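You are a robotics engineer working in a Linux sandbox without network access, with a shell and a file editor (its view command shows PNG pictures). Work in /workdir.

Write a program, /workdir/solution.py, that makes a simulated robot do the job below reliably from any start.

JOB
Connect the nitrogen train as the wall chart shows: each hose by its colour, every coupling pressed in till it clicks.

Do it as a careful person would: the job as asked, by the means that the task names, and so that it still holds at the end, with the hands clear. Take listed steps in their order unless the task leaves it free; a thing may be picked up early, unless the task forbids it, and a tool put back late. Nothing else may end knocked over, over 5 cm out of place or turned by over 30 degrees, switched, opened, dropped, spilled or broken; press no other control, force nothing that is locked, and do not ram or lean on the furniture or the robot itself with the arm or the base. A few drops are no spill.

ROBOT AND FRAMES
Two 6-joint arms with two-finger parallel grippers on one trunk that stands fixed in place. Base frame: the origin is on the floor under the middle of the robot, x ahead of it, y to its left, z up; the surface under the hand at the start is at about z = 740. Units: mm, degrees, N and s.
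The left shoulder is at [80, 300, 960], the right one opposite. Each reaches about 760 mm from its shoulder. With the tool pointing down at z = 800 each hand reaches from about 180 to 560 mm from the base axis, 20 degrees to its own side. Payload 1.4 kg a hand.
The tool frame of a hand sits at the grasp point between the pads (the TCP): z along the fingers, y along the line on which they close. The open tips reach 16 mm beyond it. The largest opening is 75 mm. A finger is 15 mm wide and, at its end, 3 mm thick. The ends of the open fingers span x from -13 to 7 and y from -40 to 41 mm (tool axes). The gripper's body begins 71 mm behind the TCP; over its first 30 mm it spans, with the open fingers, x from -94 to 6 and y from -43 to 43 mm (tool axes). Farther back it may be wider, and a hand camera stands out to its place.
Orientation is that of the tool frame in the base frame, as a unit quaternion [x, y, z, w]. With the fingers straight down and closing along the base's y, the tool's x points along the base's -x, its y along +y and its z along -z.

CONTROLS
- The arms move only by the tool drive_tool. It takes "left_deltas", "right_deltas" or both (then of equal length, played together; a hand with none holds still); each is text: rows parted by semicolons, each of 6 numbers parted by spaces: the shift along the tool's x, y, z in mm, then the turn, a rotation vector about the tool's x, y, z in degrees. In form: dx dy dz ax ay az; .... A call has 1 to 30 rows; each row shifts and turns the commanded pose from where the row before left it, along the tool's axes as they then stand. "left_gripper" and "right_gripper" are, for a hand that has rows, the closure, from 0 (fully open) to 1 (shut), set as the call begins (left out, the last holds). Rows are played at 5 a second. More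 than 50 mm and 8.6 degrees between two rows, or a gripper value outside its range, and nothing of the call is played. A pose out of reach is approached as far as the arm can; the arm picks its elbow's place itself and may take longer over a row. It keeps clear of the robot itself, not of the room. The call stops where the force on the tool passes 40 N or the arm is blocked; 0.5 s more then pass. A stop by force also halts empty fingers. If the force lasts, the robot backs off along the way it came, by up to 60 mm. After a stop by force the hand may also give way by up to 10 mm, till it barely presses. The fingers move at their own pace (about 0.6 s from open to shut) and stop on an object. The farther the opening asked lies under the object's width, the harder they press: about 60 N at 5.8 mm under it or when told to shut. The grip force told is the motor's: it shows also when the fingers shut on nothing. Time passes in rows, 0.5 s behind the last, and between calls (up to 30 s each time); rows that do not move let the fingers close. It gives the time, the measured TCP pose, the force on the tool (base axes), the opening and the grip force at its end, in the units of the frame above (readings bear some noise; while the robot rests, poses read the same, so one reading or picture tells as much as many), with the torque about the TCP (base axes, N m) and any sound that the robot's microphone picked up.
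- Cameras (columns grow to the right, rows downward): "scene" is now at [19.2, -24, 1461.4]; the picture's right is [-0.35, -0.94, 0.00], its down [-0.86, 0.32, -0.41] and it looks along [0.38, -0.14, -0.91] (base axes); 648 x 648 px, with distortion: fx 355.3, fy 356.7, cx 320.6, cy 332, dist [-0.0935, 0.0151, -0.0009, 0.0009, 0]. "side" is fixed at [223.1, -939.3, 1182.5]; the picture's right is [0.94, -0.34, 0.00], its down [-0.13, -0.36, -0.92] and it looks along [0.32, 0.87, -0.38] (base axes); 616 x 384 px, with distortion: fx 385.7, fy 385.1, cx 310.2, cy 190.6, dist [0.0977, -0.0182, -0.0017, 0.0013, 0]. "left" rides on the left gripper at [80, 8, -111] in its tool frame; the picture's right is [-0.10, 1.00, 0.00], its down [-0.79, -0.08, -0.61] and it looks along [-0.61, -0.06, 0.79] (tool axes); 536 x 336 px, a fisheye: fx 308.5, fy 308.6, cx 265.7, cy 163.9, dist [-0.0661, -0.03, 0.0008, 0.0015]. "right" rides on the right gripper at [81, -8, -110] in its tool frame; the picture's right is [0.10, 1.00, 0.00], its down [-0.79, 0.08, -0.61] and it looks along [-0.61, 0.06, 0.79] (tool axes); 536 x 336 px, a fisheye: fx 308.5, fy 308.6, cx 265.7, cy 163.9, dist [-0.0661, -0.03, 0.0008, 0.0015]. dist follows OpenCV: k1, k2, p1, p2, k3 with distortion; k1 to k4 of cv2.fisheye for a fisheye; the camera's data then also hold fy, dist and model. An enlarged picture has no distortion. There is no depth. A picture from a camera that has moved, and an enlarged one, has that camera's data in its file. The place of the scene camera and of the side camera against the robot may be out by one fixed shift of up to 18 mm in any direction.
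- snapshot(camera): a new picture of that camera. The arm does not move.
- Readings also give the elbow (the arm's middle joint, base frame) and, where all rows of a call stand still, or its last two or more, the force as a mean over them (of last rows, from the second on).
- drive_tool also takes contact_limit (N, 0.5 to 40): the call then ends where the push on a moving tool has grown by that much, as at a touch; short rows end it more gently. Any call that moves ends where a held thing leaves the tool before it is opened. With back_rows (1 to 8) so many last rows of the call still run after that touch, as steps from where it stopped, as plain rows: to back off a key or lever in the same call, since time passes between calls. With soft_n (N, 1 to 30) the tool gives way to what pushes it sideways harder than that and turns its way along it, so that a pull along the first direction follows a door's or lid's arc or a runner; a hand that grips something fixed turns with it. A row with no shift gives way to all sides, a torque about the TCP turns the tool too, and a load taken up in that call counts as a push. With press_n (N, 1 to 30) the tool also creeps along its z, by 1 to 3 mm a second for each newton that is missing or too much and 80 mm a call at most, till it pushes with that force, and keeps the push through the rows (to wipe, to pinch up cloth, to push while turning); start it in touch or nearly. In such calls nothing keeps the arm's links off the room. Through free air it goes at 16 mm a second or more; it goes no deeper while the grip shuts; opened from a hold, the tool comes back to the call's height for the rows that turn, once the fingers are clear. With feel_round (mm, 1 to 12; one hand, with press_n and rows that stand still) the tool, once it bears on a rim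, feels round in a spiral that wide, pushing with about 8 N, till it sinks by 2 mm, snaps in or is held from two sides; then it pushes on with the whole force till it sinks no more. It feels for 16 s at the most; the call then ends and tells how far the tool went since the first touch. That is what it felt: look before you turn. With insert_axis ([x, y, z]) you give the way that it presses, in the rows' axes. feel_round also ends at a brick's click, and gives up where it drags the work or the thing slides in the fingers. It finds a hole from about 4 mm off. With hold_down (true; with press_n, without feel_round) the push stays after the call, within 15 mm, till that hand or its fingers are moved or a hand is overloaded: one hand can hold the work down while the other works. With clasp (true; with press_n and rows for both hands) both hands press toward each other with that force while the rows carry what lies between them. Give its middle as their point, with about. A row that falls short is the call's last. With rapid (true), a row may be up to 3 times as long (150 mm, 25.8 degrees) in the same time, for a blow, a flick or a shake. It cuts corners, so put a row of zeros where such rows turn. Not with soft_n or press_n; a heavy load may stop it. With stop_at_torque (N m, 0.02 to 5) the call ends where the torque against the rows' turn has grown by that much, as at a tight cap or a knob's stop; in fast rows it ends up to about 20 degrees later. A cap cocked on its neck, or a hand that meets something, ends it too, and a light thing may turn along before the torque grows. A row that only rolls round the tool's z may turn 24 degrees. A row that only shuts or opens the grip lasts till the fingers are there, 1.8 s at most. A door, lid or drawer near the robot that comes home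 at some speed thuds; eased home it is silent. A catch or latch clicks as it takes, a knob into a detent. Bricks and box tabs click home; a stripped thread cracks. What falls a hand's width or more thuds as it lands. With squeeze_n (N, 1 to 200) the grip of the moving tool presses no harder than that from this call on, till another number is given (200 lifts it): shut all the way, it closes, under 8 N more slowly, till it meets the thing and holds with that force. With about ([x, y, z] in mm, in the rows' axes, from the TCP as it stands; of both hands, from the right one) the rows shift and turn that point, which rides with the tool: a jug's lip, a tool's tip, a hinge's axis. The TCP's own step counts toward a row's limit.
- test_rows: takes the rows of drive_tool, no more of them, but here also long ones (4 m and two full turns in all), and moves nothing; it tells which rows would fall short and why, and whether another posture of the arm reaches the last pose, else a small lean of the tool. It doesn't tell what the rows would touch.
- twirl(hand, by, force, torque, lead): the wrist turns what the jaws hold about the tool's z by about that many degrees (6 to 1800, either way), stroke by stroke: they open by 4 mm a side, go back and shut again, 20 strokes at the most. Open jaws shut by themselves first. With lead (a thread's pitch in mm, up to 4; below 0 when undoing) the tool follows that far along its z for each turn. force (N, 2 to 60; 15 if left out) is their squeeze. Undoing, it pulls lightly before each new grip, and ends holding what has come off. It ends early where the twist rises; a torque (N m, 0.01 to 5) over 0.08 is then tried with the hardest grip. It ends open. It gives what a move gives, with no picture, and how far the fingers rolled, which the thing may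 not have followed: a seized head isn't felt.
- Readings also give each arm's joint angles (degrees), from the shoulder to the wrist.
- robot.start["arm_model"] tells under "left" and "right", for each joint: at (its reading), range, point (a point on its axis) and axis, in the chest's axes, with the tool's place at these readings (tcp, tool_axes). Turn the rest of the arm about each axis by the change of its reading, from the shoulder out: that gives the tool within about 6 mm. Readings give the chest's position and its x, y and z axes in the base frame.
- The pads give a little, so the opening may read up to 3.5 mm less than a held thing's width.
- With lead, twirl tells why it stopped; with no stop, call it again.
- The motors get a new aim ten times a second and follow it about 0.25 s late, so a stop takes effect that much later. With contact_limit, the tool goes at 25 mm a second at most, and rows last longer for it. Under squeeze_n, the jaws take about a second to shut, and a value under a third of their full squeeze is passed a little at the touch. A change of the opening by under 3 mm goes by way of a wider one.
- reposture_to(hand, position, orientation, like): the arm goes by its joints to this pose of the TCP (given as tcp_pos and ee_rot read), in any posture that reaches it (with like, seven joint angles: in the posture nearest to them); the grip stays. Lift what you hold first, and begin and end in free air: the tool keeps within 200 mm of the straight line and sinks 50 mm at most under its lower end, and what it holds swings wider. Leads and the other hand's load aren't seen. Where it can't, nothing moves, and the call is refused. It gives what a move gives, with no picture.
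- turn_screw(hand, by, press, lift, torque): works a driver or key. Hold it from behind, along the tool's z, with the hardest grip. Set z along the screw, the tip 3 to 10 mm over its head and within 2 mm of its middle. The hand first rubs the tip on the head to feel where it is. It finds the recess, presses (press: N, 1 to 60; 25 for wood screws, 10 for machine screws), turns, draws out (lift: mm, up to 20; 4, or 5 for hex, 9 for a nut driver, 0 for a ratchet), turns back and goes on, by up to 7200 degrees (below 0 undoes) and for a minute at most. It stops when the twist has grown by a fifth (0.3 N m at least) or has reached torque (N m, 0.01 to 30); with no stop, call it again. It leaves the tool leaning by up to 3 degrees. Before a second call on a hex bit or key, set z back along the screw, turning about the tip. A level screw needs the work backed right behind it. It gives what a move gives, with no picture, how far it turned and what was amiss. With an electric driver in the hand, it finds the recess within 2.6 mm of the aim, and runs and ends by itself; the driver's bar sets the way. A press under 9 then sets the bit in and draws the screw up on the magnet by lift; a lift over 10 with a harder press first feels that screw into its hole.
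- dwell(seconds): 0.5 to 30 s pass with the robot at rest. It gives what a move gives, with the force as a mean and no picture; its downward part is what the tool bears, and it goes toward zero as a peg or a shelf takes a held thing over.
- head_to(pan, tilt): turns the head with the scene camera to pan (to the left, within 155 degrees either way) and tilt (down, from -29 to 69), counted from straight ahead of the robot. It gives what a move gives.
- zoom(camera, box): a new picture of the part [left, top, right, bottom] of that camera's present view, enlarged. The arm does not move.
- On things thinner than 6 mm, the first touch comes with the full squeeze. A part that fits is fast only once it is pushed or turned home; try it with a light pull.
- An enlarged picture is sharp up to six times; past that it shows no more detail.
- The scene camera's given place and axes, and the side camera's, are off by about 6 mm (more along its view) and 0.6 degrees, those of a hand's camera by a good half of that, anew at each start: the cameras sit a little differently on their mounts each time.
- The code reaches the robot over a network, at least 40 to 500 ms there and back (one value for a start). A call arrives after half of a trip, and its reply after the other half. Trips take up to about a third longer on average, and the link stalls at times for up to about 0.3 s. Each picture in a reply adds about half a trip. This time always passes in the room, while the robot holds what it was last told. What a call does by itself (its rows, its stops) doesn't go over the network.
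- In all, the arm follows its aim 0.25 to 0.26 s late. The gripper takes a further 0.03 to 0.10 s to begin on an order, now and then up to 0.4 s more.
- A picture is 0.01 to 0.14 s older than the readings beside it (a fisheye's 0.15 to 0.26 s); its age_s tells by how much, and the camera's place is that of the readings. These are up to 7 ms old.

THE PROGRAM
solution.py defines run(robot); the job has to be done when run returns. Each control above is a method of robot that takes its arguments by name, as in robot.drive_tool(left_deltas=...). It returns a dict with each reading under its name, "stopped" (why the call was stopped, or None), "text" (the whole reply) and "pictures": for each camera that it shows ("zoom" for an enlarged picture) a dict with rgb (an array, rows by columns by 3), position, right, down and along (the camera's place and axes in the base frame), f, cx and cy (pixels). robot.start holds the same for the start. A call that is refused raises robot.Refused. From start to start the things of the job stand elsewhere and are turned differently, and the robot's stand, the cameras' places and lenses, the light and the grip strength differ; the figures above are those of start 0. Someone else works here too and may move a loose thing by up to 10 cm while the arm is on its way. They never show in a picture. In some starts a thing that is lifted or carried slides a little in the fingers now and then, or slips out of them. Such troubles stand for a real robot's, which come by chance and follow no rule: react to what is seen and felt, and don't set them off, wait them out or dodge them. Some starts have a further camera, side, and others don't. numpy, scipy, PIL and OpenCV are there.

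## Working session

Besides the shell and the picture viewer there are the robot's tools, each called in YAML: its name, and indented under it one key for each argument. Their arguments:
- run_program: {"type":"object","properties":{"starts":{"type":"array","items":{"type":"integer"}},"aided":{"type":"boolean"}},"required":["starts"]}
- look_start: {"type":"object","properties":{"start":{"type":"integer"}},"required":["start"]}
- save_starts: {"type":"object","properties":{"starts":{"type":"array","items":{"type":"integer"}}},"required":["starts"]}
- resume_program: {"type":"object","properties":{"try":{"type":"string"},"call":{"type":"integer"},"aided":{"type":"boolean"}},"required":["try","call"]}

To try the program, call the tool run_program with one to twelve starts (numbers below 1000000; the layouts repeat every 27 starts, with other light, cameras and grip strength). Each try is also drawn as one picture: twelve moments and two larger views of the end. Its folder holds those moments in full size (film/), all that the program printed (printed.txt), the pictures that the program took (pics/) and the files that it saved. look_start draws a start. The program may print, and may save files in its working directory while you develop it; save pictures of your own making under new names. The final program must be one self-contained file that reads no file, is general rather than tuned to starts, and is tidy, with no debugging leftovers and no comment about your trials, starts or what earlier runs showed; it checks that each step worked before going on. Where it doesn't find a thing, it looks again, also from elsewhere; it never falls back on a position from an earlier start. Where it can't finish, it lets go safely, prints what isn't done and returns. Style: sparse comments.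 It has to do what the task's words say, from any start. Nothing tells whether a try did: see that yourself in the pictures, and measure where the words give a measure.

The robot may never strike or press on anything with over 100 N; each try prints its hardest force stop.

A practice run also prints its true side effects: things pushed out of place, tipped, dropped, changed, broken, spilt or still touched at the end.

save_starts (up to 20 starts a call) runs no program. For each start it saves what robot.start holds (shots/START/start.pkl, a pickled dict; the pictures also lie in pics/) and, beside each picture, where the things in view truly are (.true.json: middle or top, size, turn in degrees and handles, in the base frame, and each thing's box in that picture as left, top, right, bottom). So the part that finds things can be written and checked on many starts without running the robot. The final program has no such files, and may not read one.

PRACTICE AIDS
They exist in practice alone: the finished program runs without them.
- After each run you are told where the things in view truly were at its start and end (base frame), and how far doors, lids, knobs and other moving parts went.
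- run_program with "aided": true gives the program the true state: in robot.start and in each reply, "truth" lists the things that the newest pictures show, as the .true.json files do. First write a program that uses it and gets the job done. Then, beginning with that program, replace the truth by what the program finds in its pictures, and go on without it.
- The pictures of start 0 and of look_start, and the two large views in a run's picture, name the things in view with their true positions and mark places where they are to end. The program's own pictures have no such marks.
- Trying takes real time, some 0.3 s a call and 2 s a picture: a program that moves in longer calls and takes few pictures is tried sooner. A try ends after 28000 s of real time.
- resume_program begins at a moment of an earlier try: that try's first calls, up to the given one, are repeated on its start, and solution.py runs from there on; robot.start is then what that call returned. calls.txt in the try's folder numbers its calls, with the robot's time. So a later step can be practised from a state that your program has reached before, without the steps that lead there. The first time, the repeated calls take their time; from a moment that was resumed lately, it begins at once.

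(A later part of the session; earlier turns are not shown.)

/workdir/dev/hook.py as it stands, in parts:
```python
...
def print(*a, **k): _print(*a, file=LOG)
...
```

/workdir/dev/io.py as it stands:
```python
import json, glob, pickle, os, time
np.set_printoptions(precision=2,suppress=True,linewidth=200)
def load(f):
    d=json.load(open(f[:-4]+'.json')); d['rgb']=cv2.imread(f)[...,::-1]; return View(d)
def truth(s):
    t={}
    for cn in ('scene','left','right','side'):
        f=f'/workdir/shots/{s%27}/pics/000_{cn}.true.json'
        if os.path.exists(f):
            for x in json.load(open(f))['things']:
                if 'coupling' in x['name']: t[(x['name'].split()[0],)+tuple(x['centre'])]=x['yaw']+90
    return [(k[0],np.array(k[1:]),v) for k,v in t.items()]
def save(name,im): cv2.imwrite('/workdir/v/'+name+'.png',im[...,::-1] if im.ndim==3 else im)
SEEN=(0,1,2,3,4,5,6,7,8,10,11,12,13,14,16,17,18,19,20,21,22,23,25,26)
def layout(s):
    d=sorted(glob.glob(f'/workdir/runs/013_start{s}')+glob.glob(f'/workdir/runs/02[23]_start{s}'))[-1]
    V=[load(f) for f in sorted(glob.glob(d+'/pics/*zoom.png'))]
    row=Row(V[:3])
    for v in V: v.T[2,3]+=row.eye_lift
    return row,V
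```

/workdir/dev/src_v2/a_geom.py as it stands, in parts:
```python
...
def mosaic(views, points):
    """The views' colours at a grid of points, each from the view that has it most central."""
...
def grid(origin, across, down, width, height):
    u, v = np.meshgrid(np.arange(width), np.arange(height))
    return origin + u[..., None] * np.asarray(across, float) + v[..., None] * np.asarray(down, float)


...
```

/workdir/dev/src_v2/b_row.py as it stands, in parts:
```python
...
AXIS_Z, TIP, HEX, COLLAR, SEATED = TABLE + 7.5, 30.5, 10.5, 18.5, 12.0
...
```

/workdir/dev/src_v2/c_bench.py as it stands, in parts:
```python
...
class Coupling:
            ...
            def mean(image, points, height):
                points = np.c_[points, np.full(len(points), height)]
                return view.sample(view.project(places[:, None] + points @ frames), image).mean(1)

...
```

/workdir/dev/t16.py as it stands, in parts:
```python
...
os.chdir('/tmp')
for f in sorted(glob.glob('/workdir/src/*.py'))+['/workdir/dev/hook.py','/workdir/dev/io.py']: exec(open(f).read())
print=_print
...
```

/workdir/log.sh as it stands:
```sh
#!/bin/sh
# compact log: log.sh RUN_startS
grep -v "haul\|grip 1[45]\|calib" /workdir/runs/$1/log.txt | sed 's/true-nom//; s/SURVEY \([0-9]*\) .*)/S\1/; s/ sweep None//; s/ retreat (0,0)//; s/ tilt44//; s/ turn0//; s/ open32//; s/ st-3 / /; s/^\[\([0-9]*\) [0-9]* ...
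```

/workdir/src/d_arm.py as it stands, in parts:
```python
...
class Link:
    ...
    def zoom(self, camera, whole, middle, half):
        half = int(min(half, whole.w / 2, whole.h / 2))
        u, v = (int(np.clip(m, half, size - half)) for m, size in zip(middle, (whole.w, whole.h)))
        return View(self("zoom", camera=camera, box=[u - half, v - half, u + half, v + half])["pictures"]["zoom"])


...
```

```bash
cd /workdir && ./log.sh 030_start63 170 | sed -n '/^1[0-9][0-9] S/,/^3[0-9][0-9] S/p' | sed 's/ [0-9]:1[0-9]\.[05]//g'; echo; grep -h "  !" runs/030_start73/log.txt | cut -c1-250; ./log.sh 030_start73 170 | grep -B6 -A4 "  !" | cut -c1-170; echo; sed -n '/^\[96 /,/^\[125 /p' runs/030_start68/log.txt | cut -c1-200 | head -12; echo; ./log.sh 030_start59 150 | sed 's/ [0-9]:1[0-9]\.[05]//g' | grep -v "probe.*SNAP" | tail -42
```

```text
117 S3 
117 PLUG right green(115,-333,-12) st1 cost-0 8 False route 4
136    probe 8 0.0,0.0 -> -0.3,-0.6 3N:2.6 12N:8.0 21N:13.2 pull 0.8  [-2.  -0.4  0.7] yaw -0 pitch -0 SNAP
142 S4 
142 PLUG right green(109,-413,62) cost-3 5 True route 4
160    probe 5 -0.2,-0.4 -> -1.8,2.3 3N:6.5 12N:7.6 0N:5.5 pull 1.7  [-3.6  0.7  1.3] yaw -14 pitch -25 
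168    probe 5 1.0,-1.9 -> 0.9,0.6 3N:6.3 12N:7.6 0N:5.2 pull 0.4  [-2.5 -1.9  1. ] yaw -15 pitch -31 
176    probe 5 -0.3,-4.0 -> -0.7,-1.6 3N:6.3 12N:7.6 0N:4.7 pull 0.3  [-3.1 -2.4  1.4] yaw -16 pitch -31 
184    probe 5 2.2,-4.8 -> 2.7,-2.8 3N:6.2 12N:7.5 0N:4.7 pull 0.9  [-3.3 -1.9  0.8] yaw -14 pitch -31 
192    probe 5 -1.1,-6.4 -> -1.1,-3.2 3N:6.4 12N:7.4 0N:5.0 pull 0.3  [-2.6 -1.8  1.5] yaw -16 pitch -31 
200    probe 5 1.4,1.2 -> 0.2,3.2 3N:6.4 12N:7.5 0N:5.3 pull 0.5  [-2.6 -1.6  1.3] yaw -15 pitch -31 
208    probe 5 -3.2,-2.6 -> -2.4,0.2 3N:6.5 12N:7.6 0N:5.1 pull 0.7  [-3.  -1.8  0.8] yaw -14 pitch -31 
216    probe 5 3.8,-1.4 -> 3.7,1.8 3N:6.3 12N:7.5 0N:5.6 pull 0.8  [-2.8 -2.1  0.8] yaw -15 pitch -31 
224    probe 5 0.3,-8.6 -> 2.7,-5.3 3N:5.9 12N:7.4 0N:5.3 pull 0.5  [-3.2 -2.2  1.3] yaw -15 pitch -31 
232    probe 5 -5.1,-5.9 -> -5.2,-2.7 3N:6.6 12N:7.6 0N:5.3 pull 0.6  [-2.9 -2.4  0.9] yaw -15 pitch -31 
240    probe 5 -1.7,-8.9 -> -2.1,-5.4 3N:6.5 12N:7.7 0N:5.2 pull 0.6  [-3.2 -1.9  1.7] yaw -14 pitch -31 
248    probe 5 -1.9,2.4 -> -2.2,5.2 3N:6.4 12N:7.6 0N:5.2 pull 0.5  [-2.3 -2.2  1.3] yaw -15 pitch -31 
the green coupling did not click; trying again
256 S5 
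256 PLUG right green(100,-418,56) st1 cost10 5 True route 4
276    probe 5 -0.2,-0.4 -> -3.5,-1.5 3N:3.3 12N:4.1 0N:1.5 pull 1.4  [-2.5  0.3  0.5] yaw 1 pitch -3 
284    probe 5 1.6,0.1 -> 0.8,-0.5 3N:3.0 12N:11.3 21N:14.2 pull 1.4  [-1.3 -1.4  0.1] yaw 0 pitch -3 SNAP
290 S6 
290 PLUG right yellow(72,-525,8) cost-6 7 False route 4
306    probe 7 0.2,-0.4 -> -2.3,1.0 3N:3.7 12N:10.9 21N:14.3 pull 1.2  [-2.2  0.2 -0.8] yaw -0 pitch 0 SNAP
312 S7 

[276 381s]   ! snap stopped in row 7 (right hand): the force on the tool passed its limit at 40 N (the readings are from after the stop); the commanded pose is now the measured one []
223 S9 1:12.5 3:12.0 7:12.5 5:12.0 8:12.5 
223 PLUG right yellow(56,-438,21) cost-3 4 True route 6
245    probe 4 -1.0,0.8 -> -1.9,3.3 3N:3.2 12N:4.4 0N:2.1 pull 0.5  [-1.7  0.9 -1.3] yaw 1 pitch -0 
253    probe 4 -0.6,-1.2 -> -0.5,1.9 3N:4.9 12N:11.2 21N:13.6 pull 1.7  [-0.5 -1.  -2. ] yaw 0 pitch -4 SNAP
259 S10 1:12.5 3:12.0 4:12.0 7:12.5 5:12.0 8:12.0 
259 PLUG right black(182,-635,-17) st1 turn-18 open36 cost6 9 False route 4
276   ! snap stopped in row 7 (right hand): the force on the tool passed its limit at 40 N (the readings are from after the stop); the commanded pose is now the measured 
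276    probe 9 -0.9,1.0 -> -1.6,0.4 3N:1.9 12N:7.6 21N:10.8 pull 1.1  [ 7.1  2.8 -0. ] yaw 0 pitch 0 SNAP
283 S11 1:12.5 3:12.0 4:12.0 7:12.5 5:12.0 8:12.0 9:12.0 
283 PLUG right black(146,-540,55) cost4 sweep (-8,0) retreat (-30,0) 6 True route 6
286    seen 0.85 [0.8 0.6 7. ]

[96 142s] SURVEY 3 red(126,-37,28) red(102,-81,26) yel(129,-447,-14) yel(142,-481,-10) blu(88,-196,-44) blu(117,-241,-44) bla(72,-629,28) bla(47,-674,26) 5:12.0 8:12.0 
[96 142s] LAY right yellow(142,-481,-10) st-3 tilt15 turn0 open32 cost3 sweep (0,-0) retreat (0,0) route 4
[106 159s]    settle 0 [-0.   1.  11.3] load [-0.1  1.1  0.3 -1.4  0.1 -0. ]
the fingers did not get down beside the yellow coupling; trying again
[113 165s] SURVEY 4 red(126,-37,28) red(102,-81,26) yel(129,-446,-14) yel(141,-481,-8) blu(88,-196,-44) blu(117,-241,-44) bla(72,-629,28) bla(47,-674,26) 5:12.0 8:12.0 
[113 165s] PLUG left blue(88,-196,-44) st-3 tilt44 turn0 open32 cost-2 sweep None retreat (0,0) 0 False route 4
[120 180s]    grip 15.0 miss [ 0.9 -0.7  1.1] true-nom [-1.4 -0.4 -0.5] yaw 0 pitch -0
[124 186s]    haul [0.9 0.9 1.  1. ] true-nom [-3.2  1.6  0. ] yaw 0 pitch -0
[134 201s]    probe 0 0.0,0.0 -> 0.7,0.8 3N:4.6 12N:9.6 21N:15.5 pull 0.9 true-nom [-4.7 -0.1  0.4] yaw 1 pitch -0 SNAP
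[140 208s] SURVEY 5 red(126,-37,28) red(102,-81,28) yel(129,-446,-14) yel(141,-481,-8) blu(122,-130,-64) bla(72,-629,30) bla(46,-674,26) 5:12.0 8:12.0 0:12.0 
[140 208s] PLUG left blue(122,-130,-64) st-3 tilt44 turn0 open32 cost-3 sweep None retreat (0,0) 2 True route 4
[142 216s]    locate 1 [ 1.2  2.7  0.   0.  -0.   0.1]

267    probe 7 0.2,0.9 -> 0.3,0.7 3N:3.2 12N:4.2 0N:0.2 pull 2.1  [-0.3  1.6 -2.8] yaw -1 pitch -2 
275    probe 7 0.2,3.5 -> -1.7,4.3 3N:3.6 12N:4.6 0N:2.7 pull 0.3  [-0.9 -0.7 -3.7] yaw -2 pitch -2 
283    probe 7 1.0,-2.4 -> -1.1,-4.1 3N:3.6 12N:4.5 0N:2.8 pull 1.5  [-0.9  0.  -3.3] yaw -2 pitch -1 
291    probe 7 3.5,2.9 -> 3.3,4.3 3N:3.4 12N:4.8 0N:2.4 pull 0.5  [-0.5 -0.  -4.1] yaw -1 pitch -2 
299    probe 7 3.1,-1.3 -> 1.7,0.9 3N:3.5 12N:4.7 0N:2.6 pull 0.7  [-0.6 -0.2 -4.6] yaw -1 pitch -1 
307    probe 7 -1.2,-1.2 -> -0.7,0.7 3N:3.3 12N:4.5 0N:2.5 pull 2.3  [-1.2  0.6 -4.5] yaw -1 pitch -1 
315    probe 7 2.6,-3.5 -> 1.4,-2.8 3N:3.3 12N:4.5 0N:2.8 pull 0.8  [-0.4 -0.2 -4. ] yaw -1 pitch -1 
323    probe 7 -2.5,-1.2 -> -4.1,-1.2 3N:3.5 12N:4.5 0N:2.4 pull 1.8  [-0.4 -0.4 -4.2] yaw -1 pitch -2 
331    probe 7 5.3,-1.3 -> 5.7,-1.4 3N:3.5 12N:4.6 0N:2.6 pull 1.3  [-0.4 -0.1 -4.4] yaw -1 pitch -3 
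345 S10 
345 LAY right yellow(33,-421,16) st-45 open22 cost45 sweep (-32,0) retreat (-94,0) route 4
360    settle 5 [1.5 1.5 2.8] load [-0.4  0.3  0.7  1.6  0.7 -0. ]
361    grip 4.5 miss [1.5 1.5 2.8]  [2.2 1.7 1.6] yaw -3 pitch -4
372 S11 
372 PLUG right yellow(72,-381,42) cost-3 4 True route 4
391    probe 4 0.5,2.4 -> -1.3,3.8 3N:2.6 12N:3.8 0N:1.5 pull 0.9  [0.  0.3 0.1] yaw 0 pitch -7 
399    probe 4 1.7,0.9 -> 1.9,1.0 3N:1.9 12N:3.4 0N:0.6 pull 2.0  [-0.6 -0.1 -0.8] yaw -1 pitch -6 
407    probe 4 2.3,4.0 -> 0.9,4.0 3N:2.7 12N:3.8 0N:1.4 pull 2.5  [-0.5  0.6 -0.7] yaw -1 pitch -6 
421 S12 
421 PLUG right green(85,-347,32) cost-2 8 False route 6
445    probe 8 -0.2,1.7 -> -0.9,4.2 3N:4.0 12N:5.0 0N:3.3 pull 1.1  [-0.1  2.3  0.3] yaw -0 pitch -1 
460 S13 
460 LAY right green(43,-461,22) st-26 open22 cost5 route 4
471    grip 4.5 miss [ 0.8 -0.6  2.2]  [ 2.6 -2.1  0.8] yaw -11 pitch 3
480 S14 
480 PLUG right green(69,-443,48) cost25 sweep (-32,0) retreat (-53,0) 5 True route 6
483    seen 0.90 [ 2.2  2.  -9. ]
501    settle 5 [ 6.7 -2.   4.2] load [ 1.1  1.   1.   6.1 -1.1  0.3]
the fingers did not get down beside the green coupling; trying again
508 S15 
508 LAY right green(69,-441,44) st-26 open22 cost20 sweep (-0,-16) retreat (-0,-16) route 4
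511    seen 0.68 [ 1.4  0.7 -3. ]
529    settle 5 [4.2 0.3 2.4] load [ 0.3  0.7  0.5  4.9 -1.5  0.3]
530    grip 4.8 miss [4.2 0.3 2.4]  [-2.2 -9.5 -1.4] yaw -26 pitch 1
541 S16 
541 PLUG right green(86,-422,46) cost19 sweep (0,8) retreat (0,8) 5 True route 4
544    seen 0.82 [ 1.9  5.3 -5.5]
548 S17 
548 PLUG right green(86,-422,46) cost19 sweep (0,8) retreat (0,8) 5 True route 4
579 SURVEY 18  
Done: every coupling has clicked into the port that the chart names.
579 clicked 10 setbacks {'yellow': 1.5, 'red': 0.5, 'green': 2.0} steps 17 real 2716
```

```bash
cd /workdir && ls runs/030_start64/pics | head -12; python3 - <<'EOF'
import cv2,glob,numpy as np
fs=sorted(glob.glob('/workdir/runs/030_start64/pics/*zoom.png'))
im=cv2.imread(fs[3]); print(im.shape); cv2.imwrite('/workdir/v/a.png',im)
EOF
```

```text
000_left.json
000_left.png
000_right.json
000_right.png
000_scene.json
000_scene.png
000_side.json
000_side.png
007_scene.json
007_scene.png
008_zoom.json
008_zoom.png
(648, 648, 3)
```

View /workdir/v/a.png

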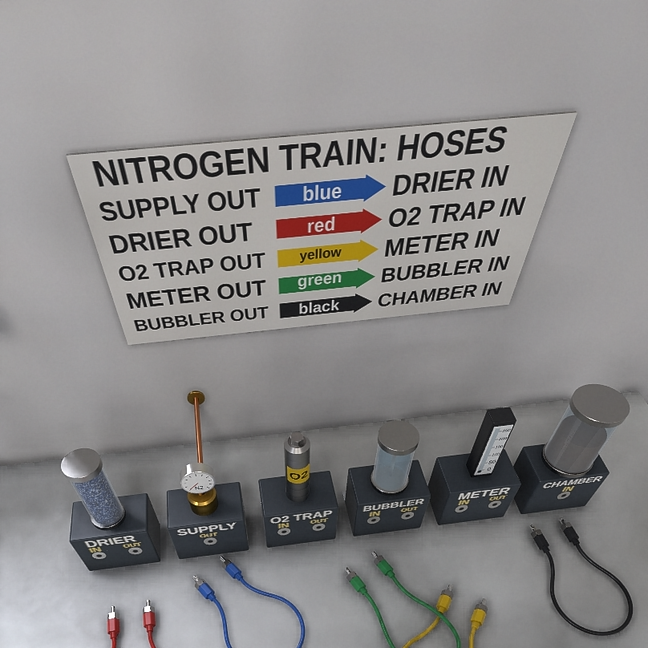

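View /workdir/runs/030_start59/film.png

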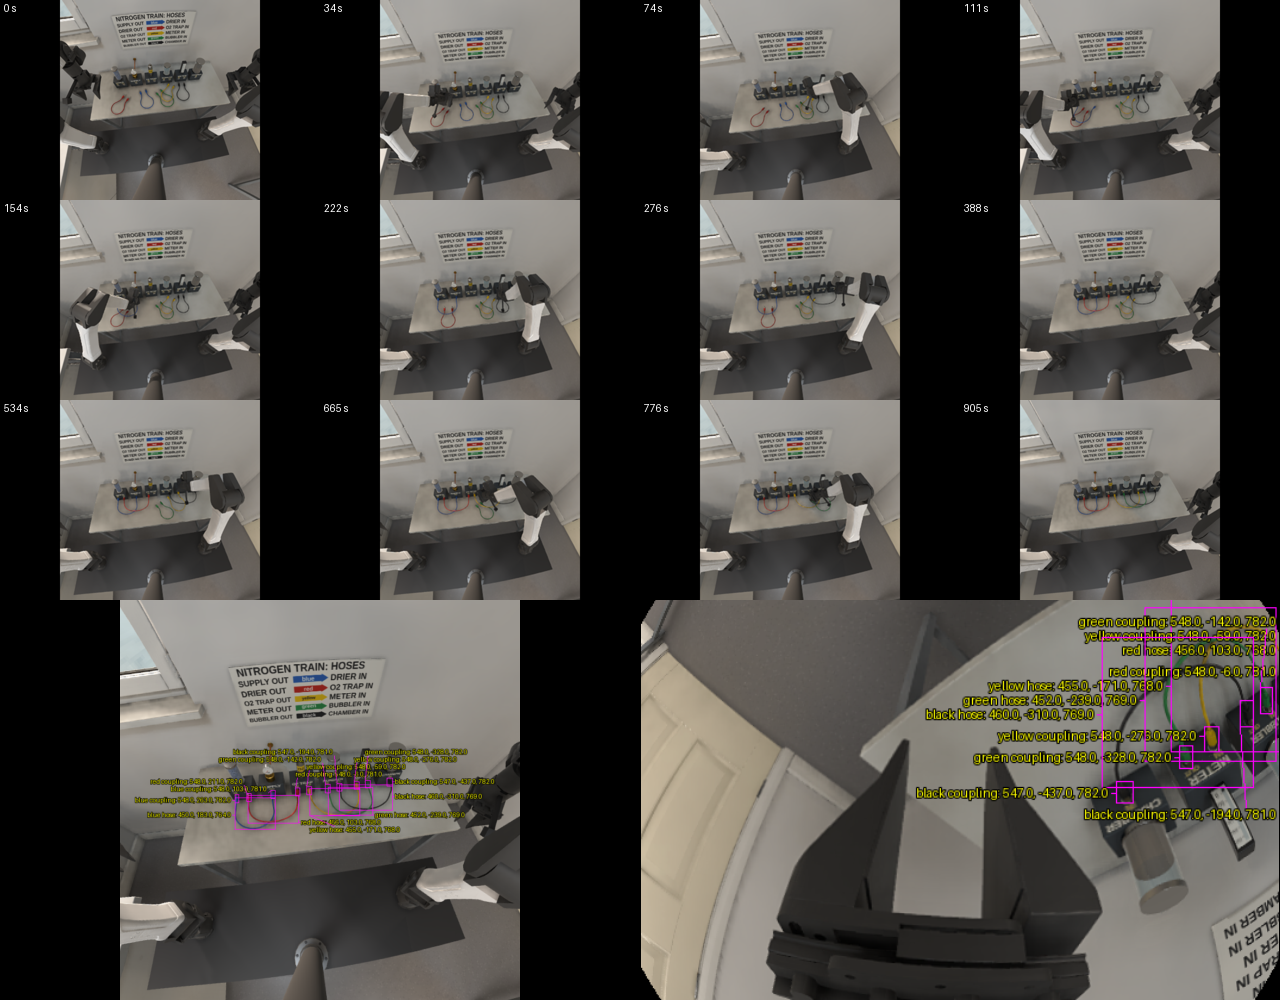

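save_starts:
  starts: [100,101,102,103,104,105,106,107,108,109,110,111,112,113,114,115,116,117,118,119]

```text
shots/100: start.pkl, pics/000_scene.true.json, pics/000_right.true.json, pics/000_left.true.json, pics/000_side.true.json
shots/101: start.pkl, pics/000_scene.true.json, pics/000_right.true.json, pics/000_left.true.json, pics/000_side.true.json
shots/102: start.pkl, pics/000_scene.true.json, pics/000_right.true.json, pics/000_left.true.json, pics/000_side.true.json
shots/103: start.pkl, pics/000_scene.true.json, pics/000_right.true.json, pics/000_left.true.json, pics/000_side.true.json
shots/104: start.pkl, pics/000_scene.true.json, pics/000_right.true.json, pics/000_left.true.json, pics/000_side.true.json
shots/105: start.pkl, pics/000_scene.true.json, pics/000_right.true.json, pics/000_left.true.json, pics/000_side.true.json
shots/106: start.pkl, pics/000_scene.true.json, pics/000_right.true.json, pics/000_left.true.json, pics/000_side.true.json
shots/107: start.pkl, pics/000_scene.true.json, pics/000_right.true.json, pics/000_left.true.json, pics/000_side.true.json
shots/108: start.pkl, pics/000_scene.true.json, pics/000_right.true.json, pics/000_left.true.json, pics/000_side.true.json
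shots/109: start.pkl, pics/000_scene.true.json, pics/000_right.true.json, pics/000_left.true.json, pics/000_side.true.json
shots/110: start.pkl, pics/000_scene.true.json, pics/000_right.true.json, pics/000_left.true.json, pics/000_side.true.json
shots/111: start.pkl, pics/000_scene.true.json, pics/000_right.true.json, pics/000_left.true.json, pics/000_side.true.json
shots/112: start.pkl, pics/000_scene.true.json, pics/000_right.true.json, pics/000_left.true.json, pics/000_side.true.json
shots/113: start.pkl, pics/000_scene.true.json, pics/000_right.true.json, pics/000_left.true.json, pics/000_side.true.json
shots/114: start.pkl, pics/000_scene.true.json, pics/000_right.true.json, pics/000_left.true.json, pics/000_side.true.json
shots/115: start.pkl, pics/000_scene.true.json, pics/000_right.true.json, pics/000_left.true.json, pics/000_side.true.json
shots/116: start.pkl, pics/000_scene.true.json, pics/000_right.true.json, pics/000_left.true.json, pics/000_side.true.json
shots/117: start.pkl, pics/000_scene.true.json, pics/000_right.true.json, pics/000_left.true.json, pics/000_side.true.json
shots/118: start.pkl, pics/000_scene.true.json, pics/000_right.true.json, pics/000_left.true.json, pics/000_side.true.json
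shots/119: start.pkl, pics/000_scene.true.json, pics/000_right.true.json, pics/000_left.true.json, pics/000_side.true.json
```

```bash
cd /workdir; du -sh shots/100; df -h /workdir | tail -1; du -sh runs
```

```text
4.3M	shots/100
/dev/vda        252G  3.6G   78G   5% /
1.9G	runs
```

save_starts:
  starts: [120,121,122,123,124,125,126,127,128,129,130,131,132,133,134,135,136,137,138,139]

```text
shots/120: start.pkl, pics/000_scene.true.json, pics/000_right.true.json, pics/000_left.true.json, pics/000_side.true.json
shots/121: start.pkl, pics/000_scene.true.json, pics/000_right.true.json, pics/000_left.true.json, pics/000_side.true.json
shots/122: start.pkl, pics/000_scene.true.json, pics/000_right.true.json, pics/000_left.true.json, pics/000_side.true.json
shots/123: start.pkl, pics/000_scene.true.json, pics/000_right.true.json, pics/000_left.true.json, pics/000_side.true.json
shots/124: start.pkl, pics/000_scene.true.json, pics/000_right.true.json, pics/000_left.true.json, pics/000_side.true.json
shots/125: start.pkl, pics/000_scene.true.json, pics/000_right.true.json, pics/000_left.true.json, pics/000_side.true.json
shots/126: start.pkl, pics/000_scene.true.json, pics/000_right.true.json, pics/000_left.true.json, pics/000_side.true.json
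shots/127: start.pkl, pics/000_scene.true.json, pics/000_right.true.json, pics/000_left.true.json, pics/000_side.true.json
shots/128: start.pkl, pics/000_scene.true.json, pics/000_right.true.json, pics/000_left.true.json, pics/000_side.true.json
shots/129: start.pkl, pics/000_scene.true.json, pics/000_right.true.json, pics/000_left.true.json, pics/000_side.true.json
shots/130: start.pkl, pics/000_scene.true.json, pics/000_right.true.json, pics/000_left.true.json, pics/000_side.true.json
shots/131: start.pkl, pics/000_scene.true.json, pics/000_right.true.json, pics/000_left.true.json, pics/000_side.true.json
shots/132: start.pkl, pics/000_scene.true.json, pics/000_right.true.json, pics/000_left.true.json, pics/000_side.true.json
shots/133: start.pkl, pics/000_scene.true.json, pics/000_right.true.json, pics/000_left.true.json, pics/000_side.true.json
shots/134: start.pkl, pics/000_scene.true.json, pics/000_right.true.json, pics/000_left.true.json, pics/000_side.true.json
shots/135: start.pkl, pics/000_scene.true.json, pics/000_right.true.json, pics/000_left.true.json, pics/000_side.true.json
shots/136: start.pkl, pics/000_scene.true.json, pics/000_right.true.json, pics/000_left.true.json, pics/000_side.true.json
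shots/137: start.pkl, pics/000_scene.true.json, pics/000_right.true.json, pics/000_left.true.json, pics/000_side.true.json
shots/138: start.pkl, pics/000_scene.true.json, pics/000_right.true.json, pics/000_left.true.json, pics/000_side.true.json
shots/139: start.pkl, pics/000_scene.true.json, pics/000_right.true.json, pics/000_left.true.json, pics/000_side.true.json
```

save_starts:
  starts: [140,141,142,143,144,145,146,147,148,149,150,151,152,153,154,155,156,157,158,159]

```text
shots/140: start.pkl, pics/000_scene.true.json, pics/000_right.true.json, pics/000_left.true.json, pics/000_side.true.json
shots/141: start.pkl, pics/000_scene.true.json, pics/000_right.true.json, pics/000_left.true.json, pics/000_side.true.json
shots/142: start.pkl, pics/000_scene.true.json, pics/000_right.true.json, pics/000_left.true.json, pics/000_side.true.json
shots/143: start.pkl, pics/000_scene.true.json, pics/000_right.true.json, pics/000_left.true.json, pics/000_side.true.json
shots/144: start.pkl, pics/000_scene.true.json, pics/000_right.true.json, pics/000_left.true.json, pics/000_side.true.json
shots/145: start.pkl, pics/000_scene.true.json, pics/000_right.true.json, pics/000_left.true.json, pics/000_side.true.json
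shots/146: start.pkl, pics/000_scene.true.json, pics/000_right.true.json, pics/000_left.true.json, pics/000_side.true.json
shots/147: start.pkl, pics/000_scene.true.json, pics/000_right.true.json, pics/000_left.true.json, pics/000_side.true.json
shots/148: start.pkl, pics/000_scene.true.json, pics/000_right.true.json, pics/000_left.true.json, pics/000_side.true.json
shots/149: start.pkl, pics/000_scene.true.json, pics/000_right.true.json, pics/000_left.true.json, pics/000_side.true.json
shots/150: start.pkl, pics/000_scene.true.json, pics/000_right.true.json, pics/000_left.true.json, pics/000_side.true.json
shots/151: start.pkl, pics/000_scene.true.json, pics/000_right.true.json, pics/000_left.true.json, pics/000_side.true.json
shots/152: start.pkl, pics/000_scene.true.json, pics/000_right.true.json, pics/000_left.true.json, pics/000_side.true.json
shots/153: start.pkl, pics/000_scene.true.json, pics/000_right.true.json, pics/000_left.true.json, pics/000_side.true.json
shots/154: start.pkl, pics/000_scene.true.json, pics/000_right.true.json, pics/000_left.true.json, pics/000_side.true.json
shots/155: start.pkl, pics/000_scene.true.json, pics/000_right.true.json, pics/000_left.true.json, pics/000_side.true.json
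shots/156: start.pkl, pics/000_scene.true.json, pics/000_right.true.json, pics/000_left.true.json, pics/000_side.true.json
shots/157: start.pkl, pics/000_scene.true.json, pics/000_right.true.json, pics/000_left.true.json, pics/000_side.true.json
shots/158: start.pkl, pics/000_scene.true.json, pics/000_right.true.json, pics/000_left.true.json, pics/000_side.true.json
shots/159: start.pkl, pics/000_scene.true.json, pics/000_right.true.json, pics/000_left.true.json, pics/000_side.true.json
```

save_starts:
  starts: [160,161,162,163,164,165,166,167,168,169,170,171,172,173,174,175,176,177,178,179]

```text
shots/160: start.pkl, pics/000_scene.true.json, pics/000_right.true.json, pics/000_left.true.json, pics/000_side.true.json
shots/161: start.pkl, pics/000_scene.true.json, pics/000_right.true.json, pics/000_left.true.json, pics/000_side.true.json
shots/162: start.pkl, pics/000_scene.true.json, pics/000_right.true.json, pics/000_left.true.json, pics/000_side.true.json
shots/163: start.pkl, pics/000_scene.true.json, pics/000_right.true.json, pics/000_left.true.json, pics/000_side.true.json
shots/164: start.pkl, pics/000_scene.true.json, pics/000_right.true.json, pics/000_left.true.json, pics/000_side.true.json
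shots/165: start.pkl, pics/000_scene.true.json, pics/000_right.true.json, pics/000_left.true.json, pics/000_side.true.json
shots/166: start.pkl, pics/000_scene.true.json, pics/000_right.true.json, pics/000_left.true.json, pics/000_side.true.json
shots/167: start.pkl, pics/000_scene.true.json, pics/000_right.true.json, pics/000_left.true.json, pics/000_side.true.json
shots/168: start.pkl, pics/000_scene.true.json, pics/000_right.true.json, pics/000_left.true.json, pics/000_side.true.json
shots/169: start.pkl, pics/000_scene.true.json, pics/000_right.true.json, pics/000_left.true.json, pics/000_side.true.json
shots/170: start.pkl, pics/000_scene.true.json, pics/000_right.true.json, pics/000_left.true.json, pics/000_side.true.json
shots/171: start.pkl, pics/000_scene.true.json, pics/000_right.true.json, pics/000_left.true.json, pics/000_side.true.json
shots/172: start.pkl, pics/000_scene.true.json, pics/000_right.true.json, pics/000_left.true.json, pics/000_side.true.json
shots/173: start.pkl, pics/000_scene.true.json, pics/000_right.true.json, pics/000_left.true.json, pics/000_side.true.json
shots/174: start.pkl, pics/000_scene.true.json, pics/000_right.true.json, pics/000_left.true.json, pics/000_side.true.json
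shots/175: start.pkl, pics/000_scene.true.json, pics/000_right.true.json, pics/000_left.true.json, pics/000_side.true.json
shots/176: start.pkl, pics/000_scene.true.json, pics/000_right.true.json, pics/000_left.true.json, pics/000_side.true.json
shots/177: start.pkl, pics/000_scene.true.json, pics/000_right.true.json, pics/000_left.true.json, pics/000_side.true.json
shots/178: start.pkl, pics/000_scene.true.json, pics/000_right.true.json, pics/000_left.true.json, pics/000_side.true.json
shots/179: start.pkl, pics/000_scene.true.json, pics/000_right.true.json, pics/000_left.true.json, pics/000_side.true.json
```

save_starts:
  starts: [180,181,182,183,184,185,186,187,188,189,190,191,192,193,194,195,196,197,198,199]

```text
shots/180: start.pkl, pics/000_scene.true.json, pics/000_right.true.json, pics/000_left.true.json, pics/000_side.true.json
shots/181: start.pkl, pics/000_scene.true.json, pics/000_right.true.json, pics/000_left.true.json, pics/000_side.true.json
shots/182: start.pkl, pics/000_scene.true.json, pics/000_right.true.json, pics/000_left.true.json, pics/000_side.true.json
shots/183: start.pkl, pics/000_scene.true.json, pics/000_right.true.json, pics/000_left.true.json, pics/000_side.true.json
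shots/184: start.pkl, pics/000_scene.true.json, pics/000_right.true.json, pics/000_left.true.json, pics/000_side.true.json
shots/185: start.pkl, pics/000_scene.true.json, pics/000_right.true.json, pics/000_left.true.json, pics/000_side.true.json
shots/186: start.pkl, pics/000_scene.true.json, pics/000_right.true.json, pics/000_left.true.json, pics/000_side.true.json
shots/187: start.pkl, pics/000_scene.true.json, pics/000_right.true.json, pics/000_left.true.json, pics/000_side.true.json
shots/188: start.pkl, pics/000_scene.true.json, pics/000_right.true.json, pics/000_left.true.json, pics/000_side.true.json
shots/189: start.pkl, pics/000_scene.true.json, pics/000_right.true.json, pics/000_left.true.json, pics/000_side.true.json
shots/190: start.pkl, pics/000_scene.true.json, pics/000_right.true.json, pics/000_left.true.json, pics/000_side.true.json
shots/191: start.pkl, pics/000_scene.true.json, pics/000_right.true.json, pics/000_left.true.json, pics/000_side.true.json
shots/192: start.pkl, pics/000_scene.true.json, pics/000_right.true.json, pics/000_left.true.json, pics/000_side.true.json
shots/193: start.pkl, pics/000_scene.true.json, pics/000_right.true.json, pics/000_left.true.json, pics/000_side.true.json
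shots/194: start.pkl, pics/000_scene.true.json, pics/000_right.true.json, pics/000_left.true.json, pics/000_side.true.json
shots/195: start.pkl, pics/000_scene.true.json, pics/000_right.true.json, pics/000_left.true.json, pics/000_side.true.json
shots/196: start.pkl, pics/000_scene.true.json, pics/000_right.true.json, pics/000_left.true.json, pics/000_side.true.json
shots/197: start.pkl, pics/000_scene.true.json, pics/000_right.true.json, pics/000_left.true.json, pics/000_side.true.json
shots/198: start.pkl, pics/000_scene.true.json, pics/000_right.true.json, pics/000_left.true.json, pics/000_side.true.json
shots/199: start.pkl, pics/000_scene.true.json, pics/000_right.true.json, pics/000_left.true.json, pics/000_side.true.json
```

```bash
cd /workdir && cat > dev/t25.py <<'EOF'
# light statistics of saved starts
import glob, sys, os
for f in sorted(glob.glob('/workdir/src/*.py'))+['/workdir/dev/io.py']: exec(open(f).read())
R=[];ims={}
for s in range(100,200):
    v=load(f'/workdir/shots/{s}/pics/000_scene.png'); t=truth(s); x=np.max([p[0] for _,p,_ in t]); y=np.mean([p[1] for _,p,_ in t])
    im,seen=mosaic([v],grid(np.array([x+120,y+480,AXIS_Z]),[0,-3,0],[-3,0,0],320,125)); ims[s]=im
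    b=im[50:110,30:-30].reshape(-1,3).astype(float); g=b.mean(1); med=np.median(b,0)
    grey=cv2.cvtColor(v.rgb,cv2.COLOR_RGB2GRAY).astype(np.float32)
    noise=np.median(np.abs(cv2.Laplacian(grey,-1)))
    sharp=np.percentile(np.abs(grey-cv2.GaussianBlur(grey,(0,0),1)),99.5)/np.percentile(np.abs(cv2.GaussianBlur(grey,(0,0),1)-cv2.GaussianBlur(grey,(0,0),3)),99.5)
    hs=[]
    for c in ('left','right'):
        h=cv2.imread(f'/workdir/shots/{s}/pics/000_{c}.png'); hg=h.mean(2).astype(np.float32); hs+= [np.median(hg[20:150]),np.percentile(np.abs(hg-cv2.GaussianBlur(hg,(0,0),1))[30:300,60:470],99.5)/np.percentile(np.abs(cv2.GaussianBlur(hg,(0,0),1)-cv2.GaussianBlur(hg,(0,0),3))[30:300,60:470],99.5)]
    R.append([s,np.median(g),np.percentile(g,95)/np.percentile(g,20),(b.max(1)>250).mean(),np.log(med[0]/med[2]),np.log(med[1]**2/med[0]/med[2]),noise,sharp,*hs])
R=np.array(R); pick=[]
for i,n in enumerate('bright contrast sat warm green noise sharp lb ls rb rs'.split(),1):
    o=np.argsort(R[:,i]); print(n,'lo',[(int(R[k,0]),round(R[k,i],2)) for k in o[:3]],'med %.2f'%np.median(R[:,i]),'hi',[(int(R[k,0]),round(R[k,i],2)) for k in o[::-1][:3]])
    if i<8: pick+=[int(R[k,0]) for k in (*o[:2],*o[-2:])]
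pick=list(dict.fromkeys(pick))[:25]; T=[]
for s in pick: im=ims[s].copy(); cv2.putText(im,str(s),(4,120),0,0.6,(255,255,0),2); T.append(im)
T+=[T[0]*0]*(-len(T)%5); save('a',np.vstack([np.hstack(T[i:i+5]) for i in range(0,len(T),5)]))
EOF
python3 dev/t25.py 2>&1 | sed 's/np.float64//g'
```

```text
bright lo [(140, (89.0)), (161, (92.67)), (106, (93.67))] med 122.67 hi [(181, (164.0)), (146, (155.0)), (103, (154.0))]
contrast lo [(192, (1.3)), (109, (1.31)), (110, (1.32))] med 1.65 hi [(113, (2.68)), (182, (2.53)), (125, (2.48))]
sat lo [(100, (0.0)), (101, (0.0)), (102, (0.0))] med 0.00 hi [(181, (0.08)), (194, (0.06)), (104, (0.03))]
warm lo [(103, (-0.06)), (146, (-0.06)), (112, (-0.05))] med 0.07 hi [(109, (0.24)), (174, (0.23)), (179, (0.22))]
green lo [(150, (-0.06)), (169, (-0.05)), (118, (-0.05))] med -0.01 hi [(165, (0.06)), (145, (0.04)), (133, (0.04))]
noise lo [(100, (2.0)), (114, (2.0)), (110, (2.0))] med 3.00 hi [(166, (6.0)), (185, (6.0)), (105, (6.0))]
sharp lo [(189, (0.72)), (198, (0.73)), (107, (0.74))] med 0.98 hi [(103, (1.27)), (164, (1.24)), (192, (1.23))]
lb lo [(116, (87.33)), (105, (89.0)), (134, (93.33))] med 129.17 hi [(121, (176.0)), (178, (170.33)), (148, (168.0))]
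ls lo [(123, (0.38)), (180, (0.41)), (102, (0.42))] med 0.57 hi [(159, (0.94)), (155, (0.87)), (134, (0.83))]
rb lo [(136, (91.67)), (191, (92.0)), (173, (92.67))] med 116.33 hi [(103, (163.67)), (189, (158.0)), (158, (157.33))]
rs lo [(161, (0.39)), (135, (0.41)), (106, (0.41))] med 0.62 hi [(166, (0.89)), (184, (0.89)), (153, (0.88))]
```

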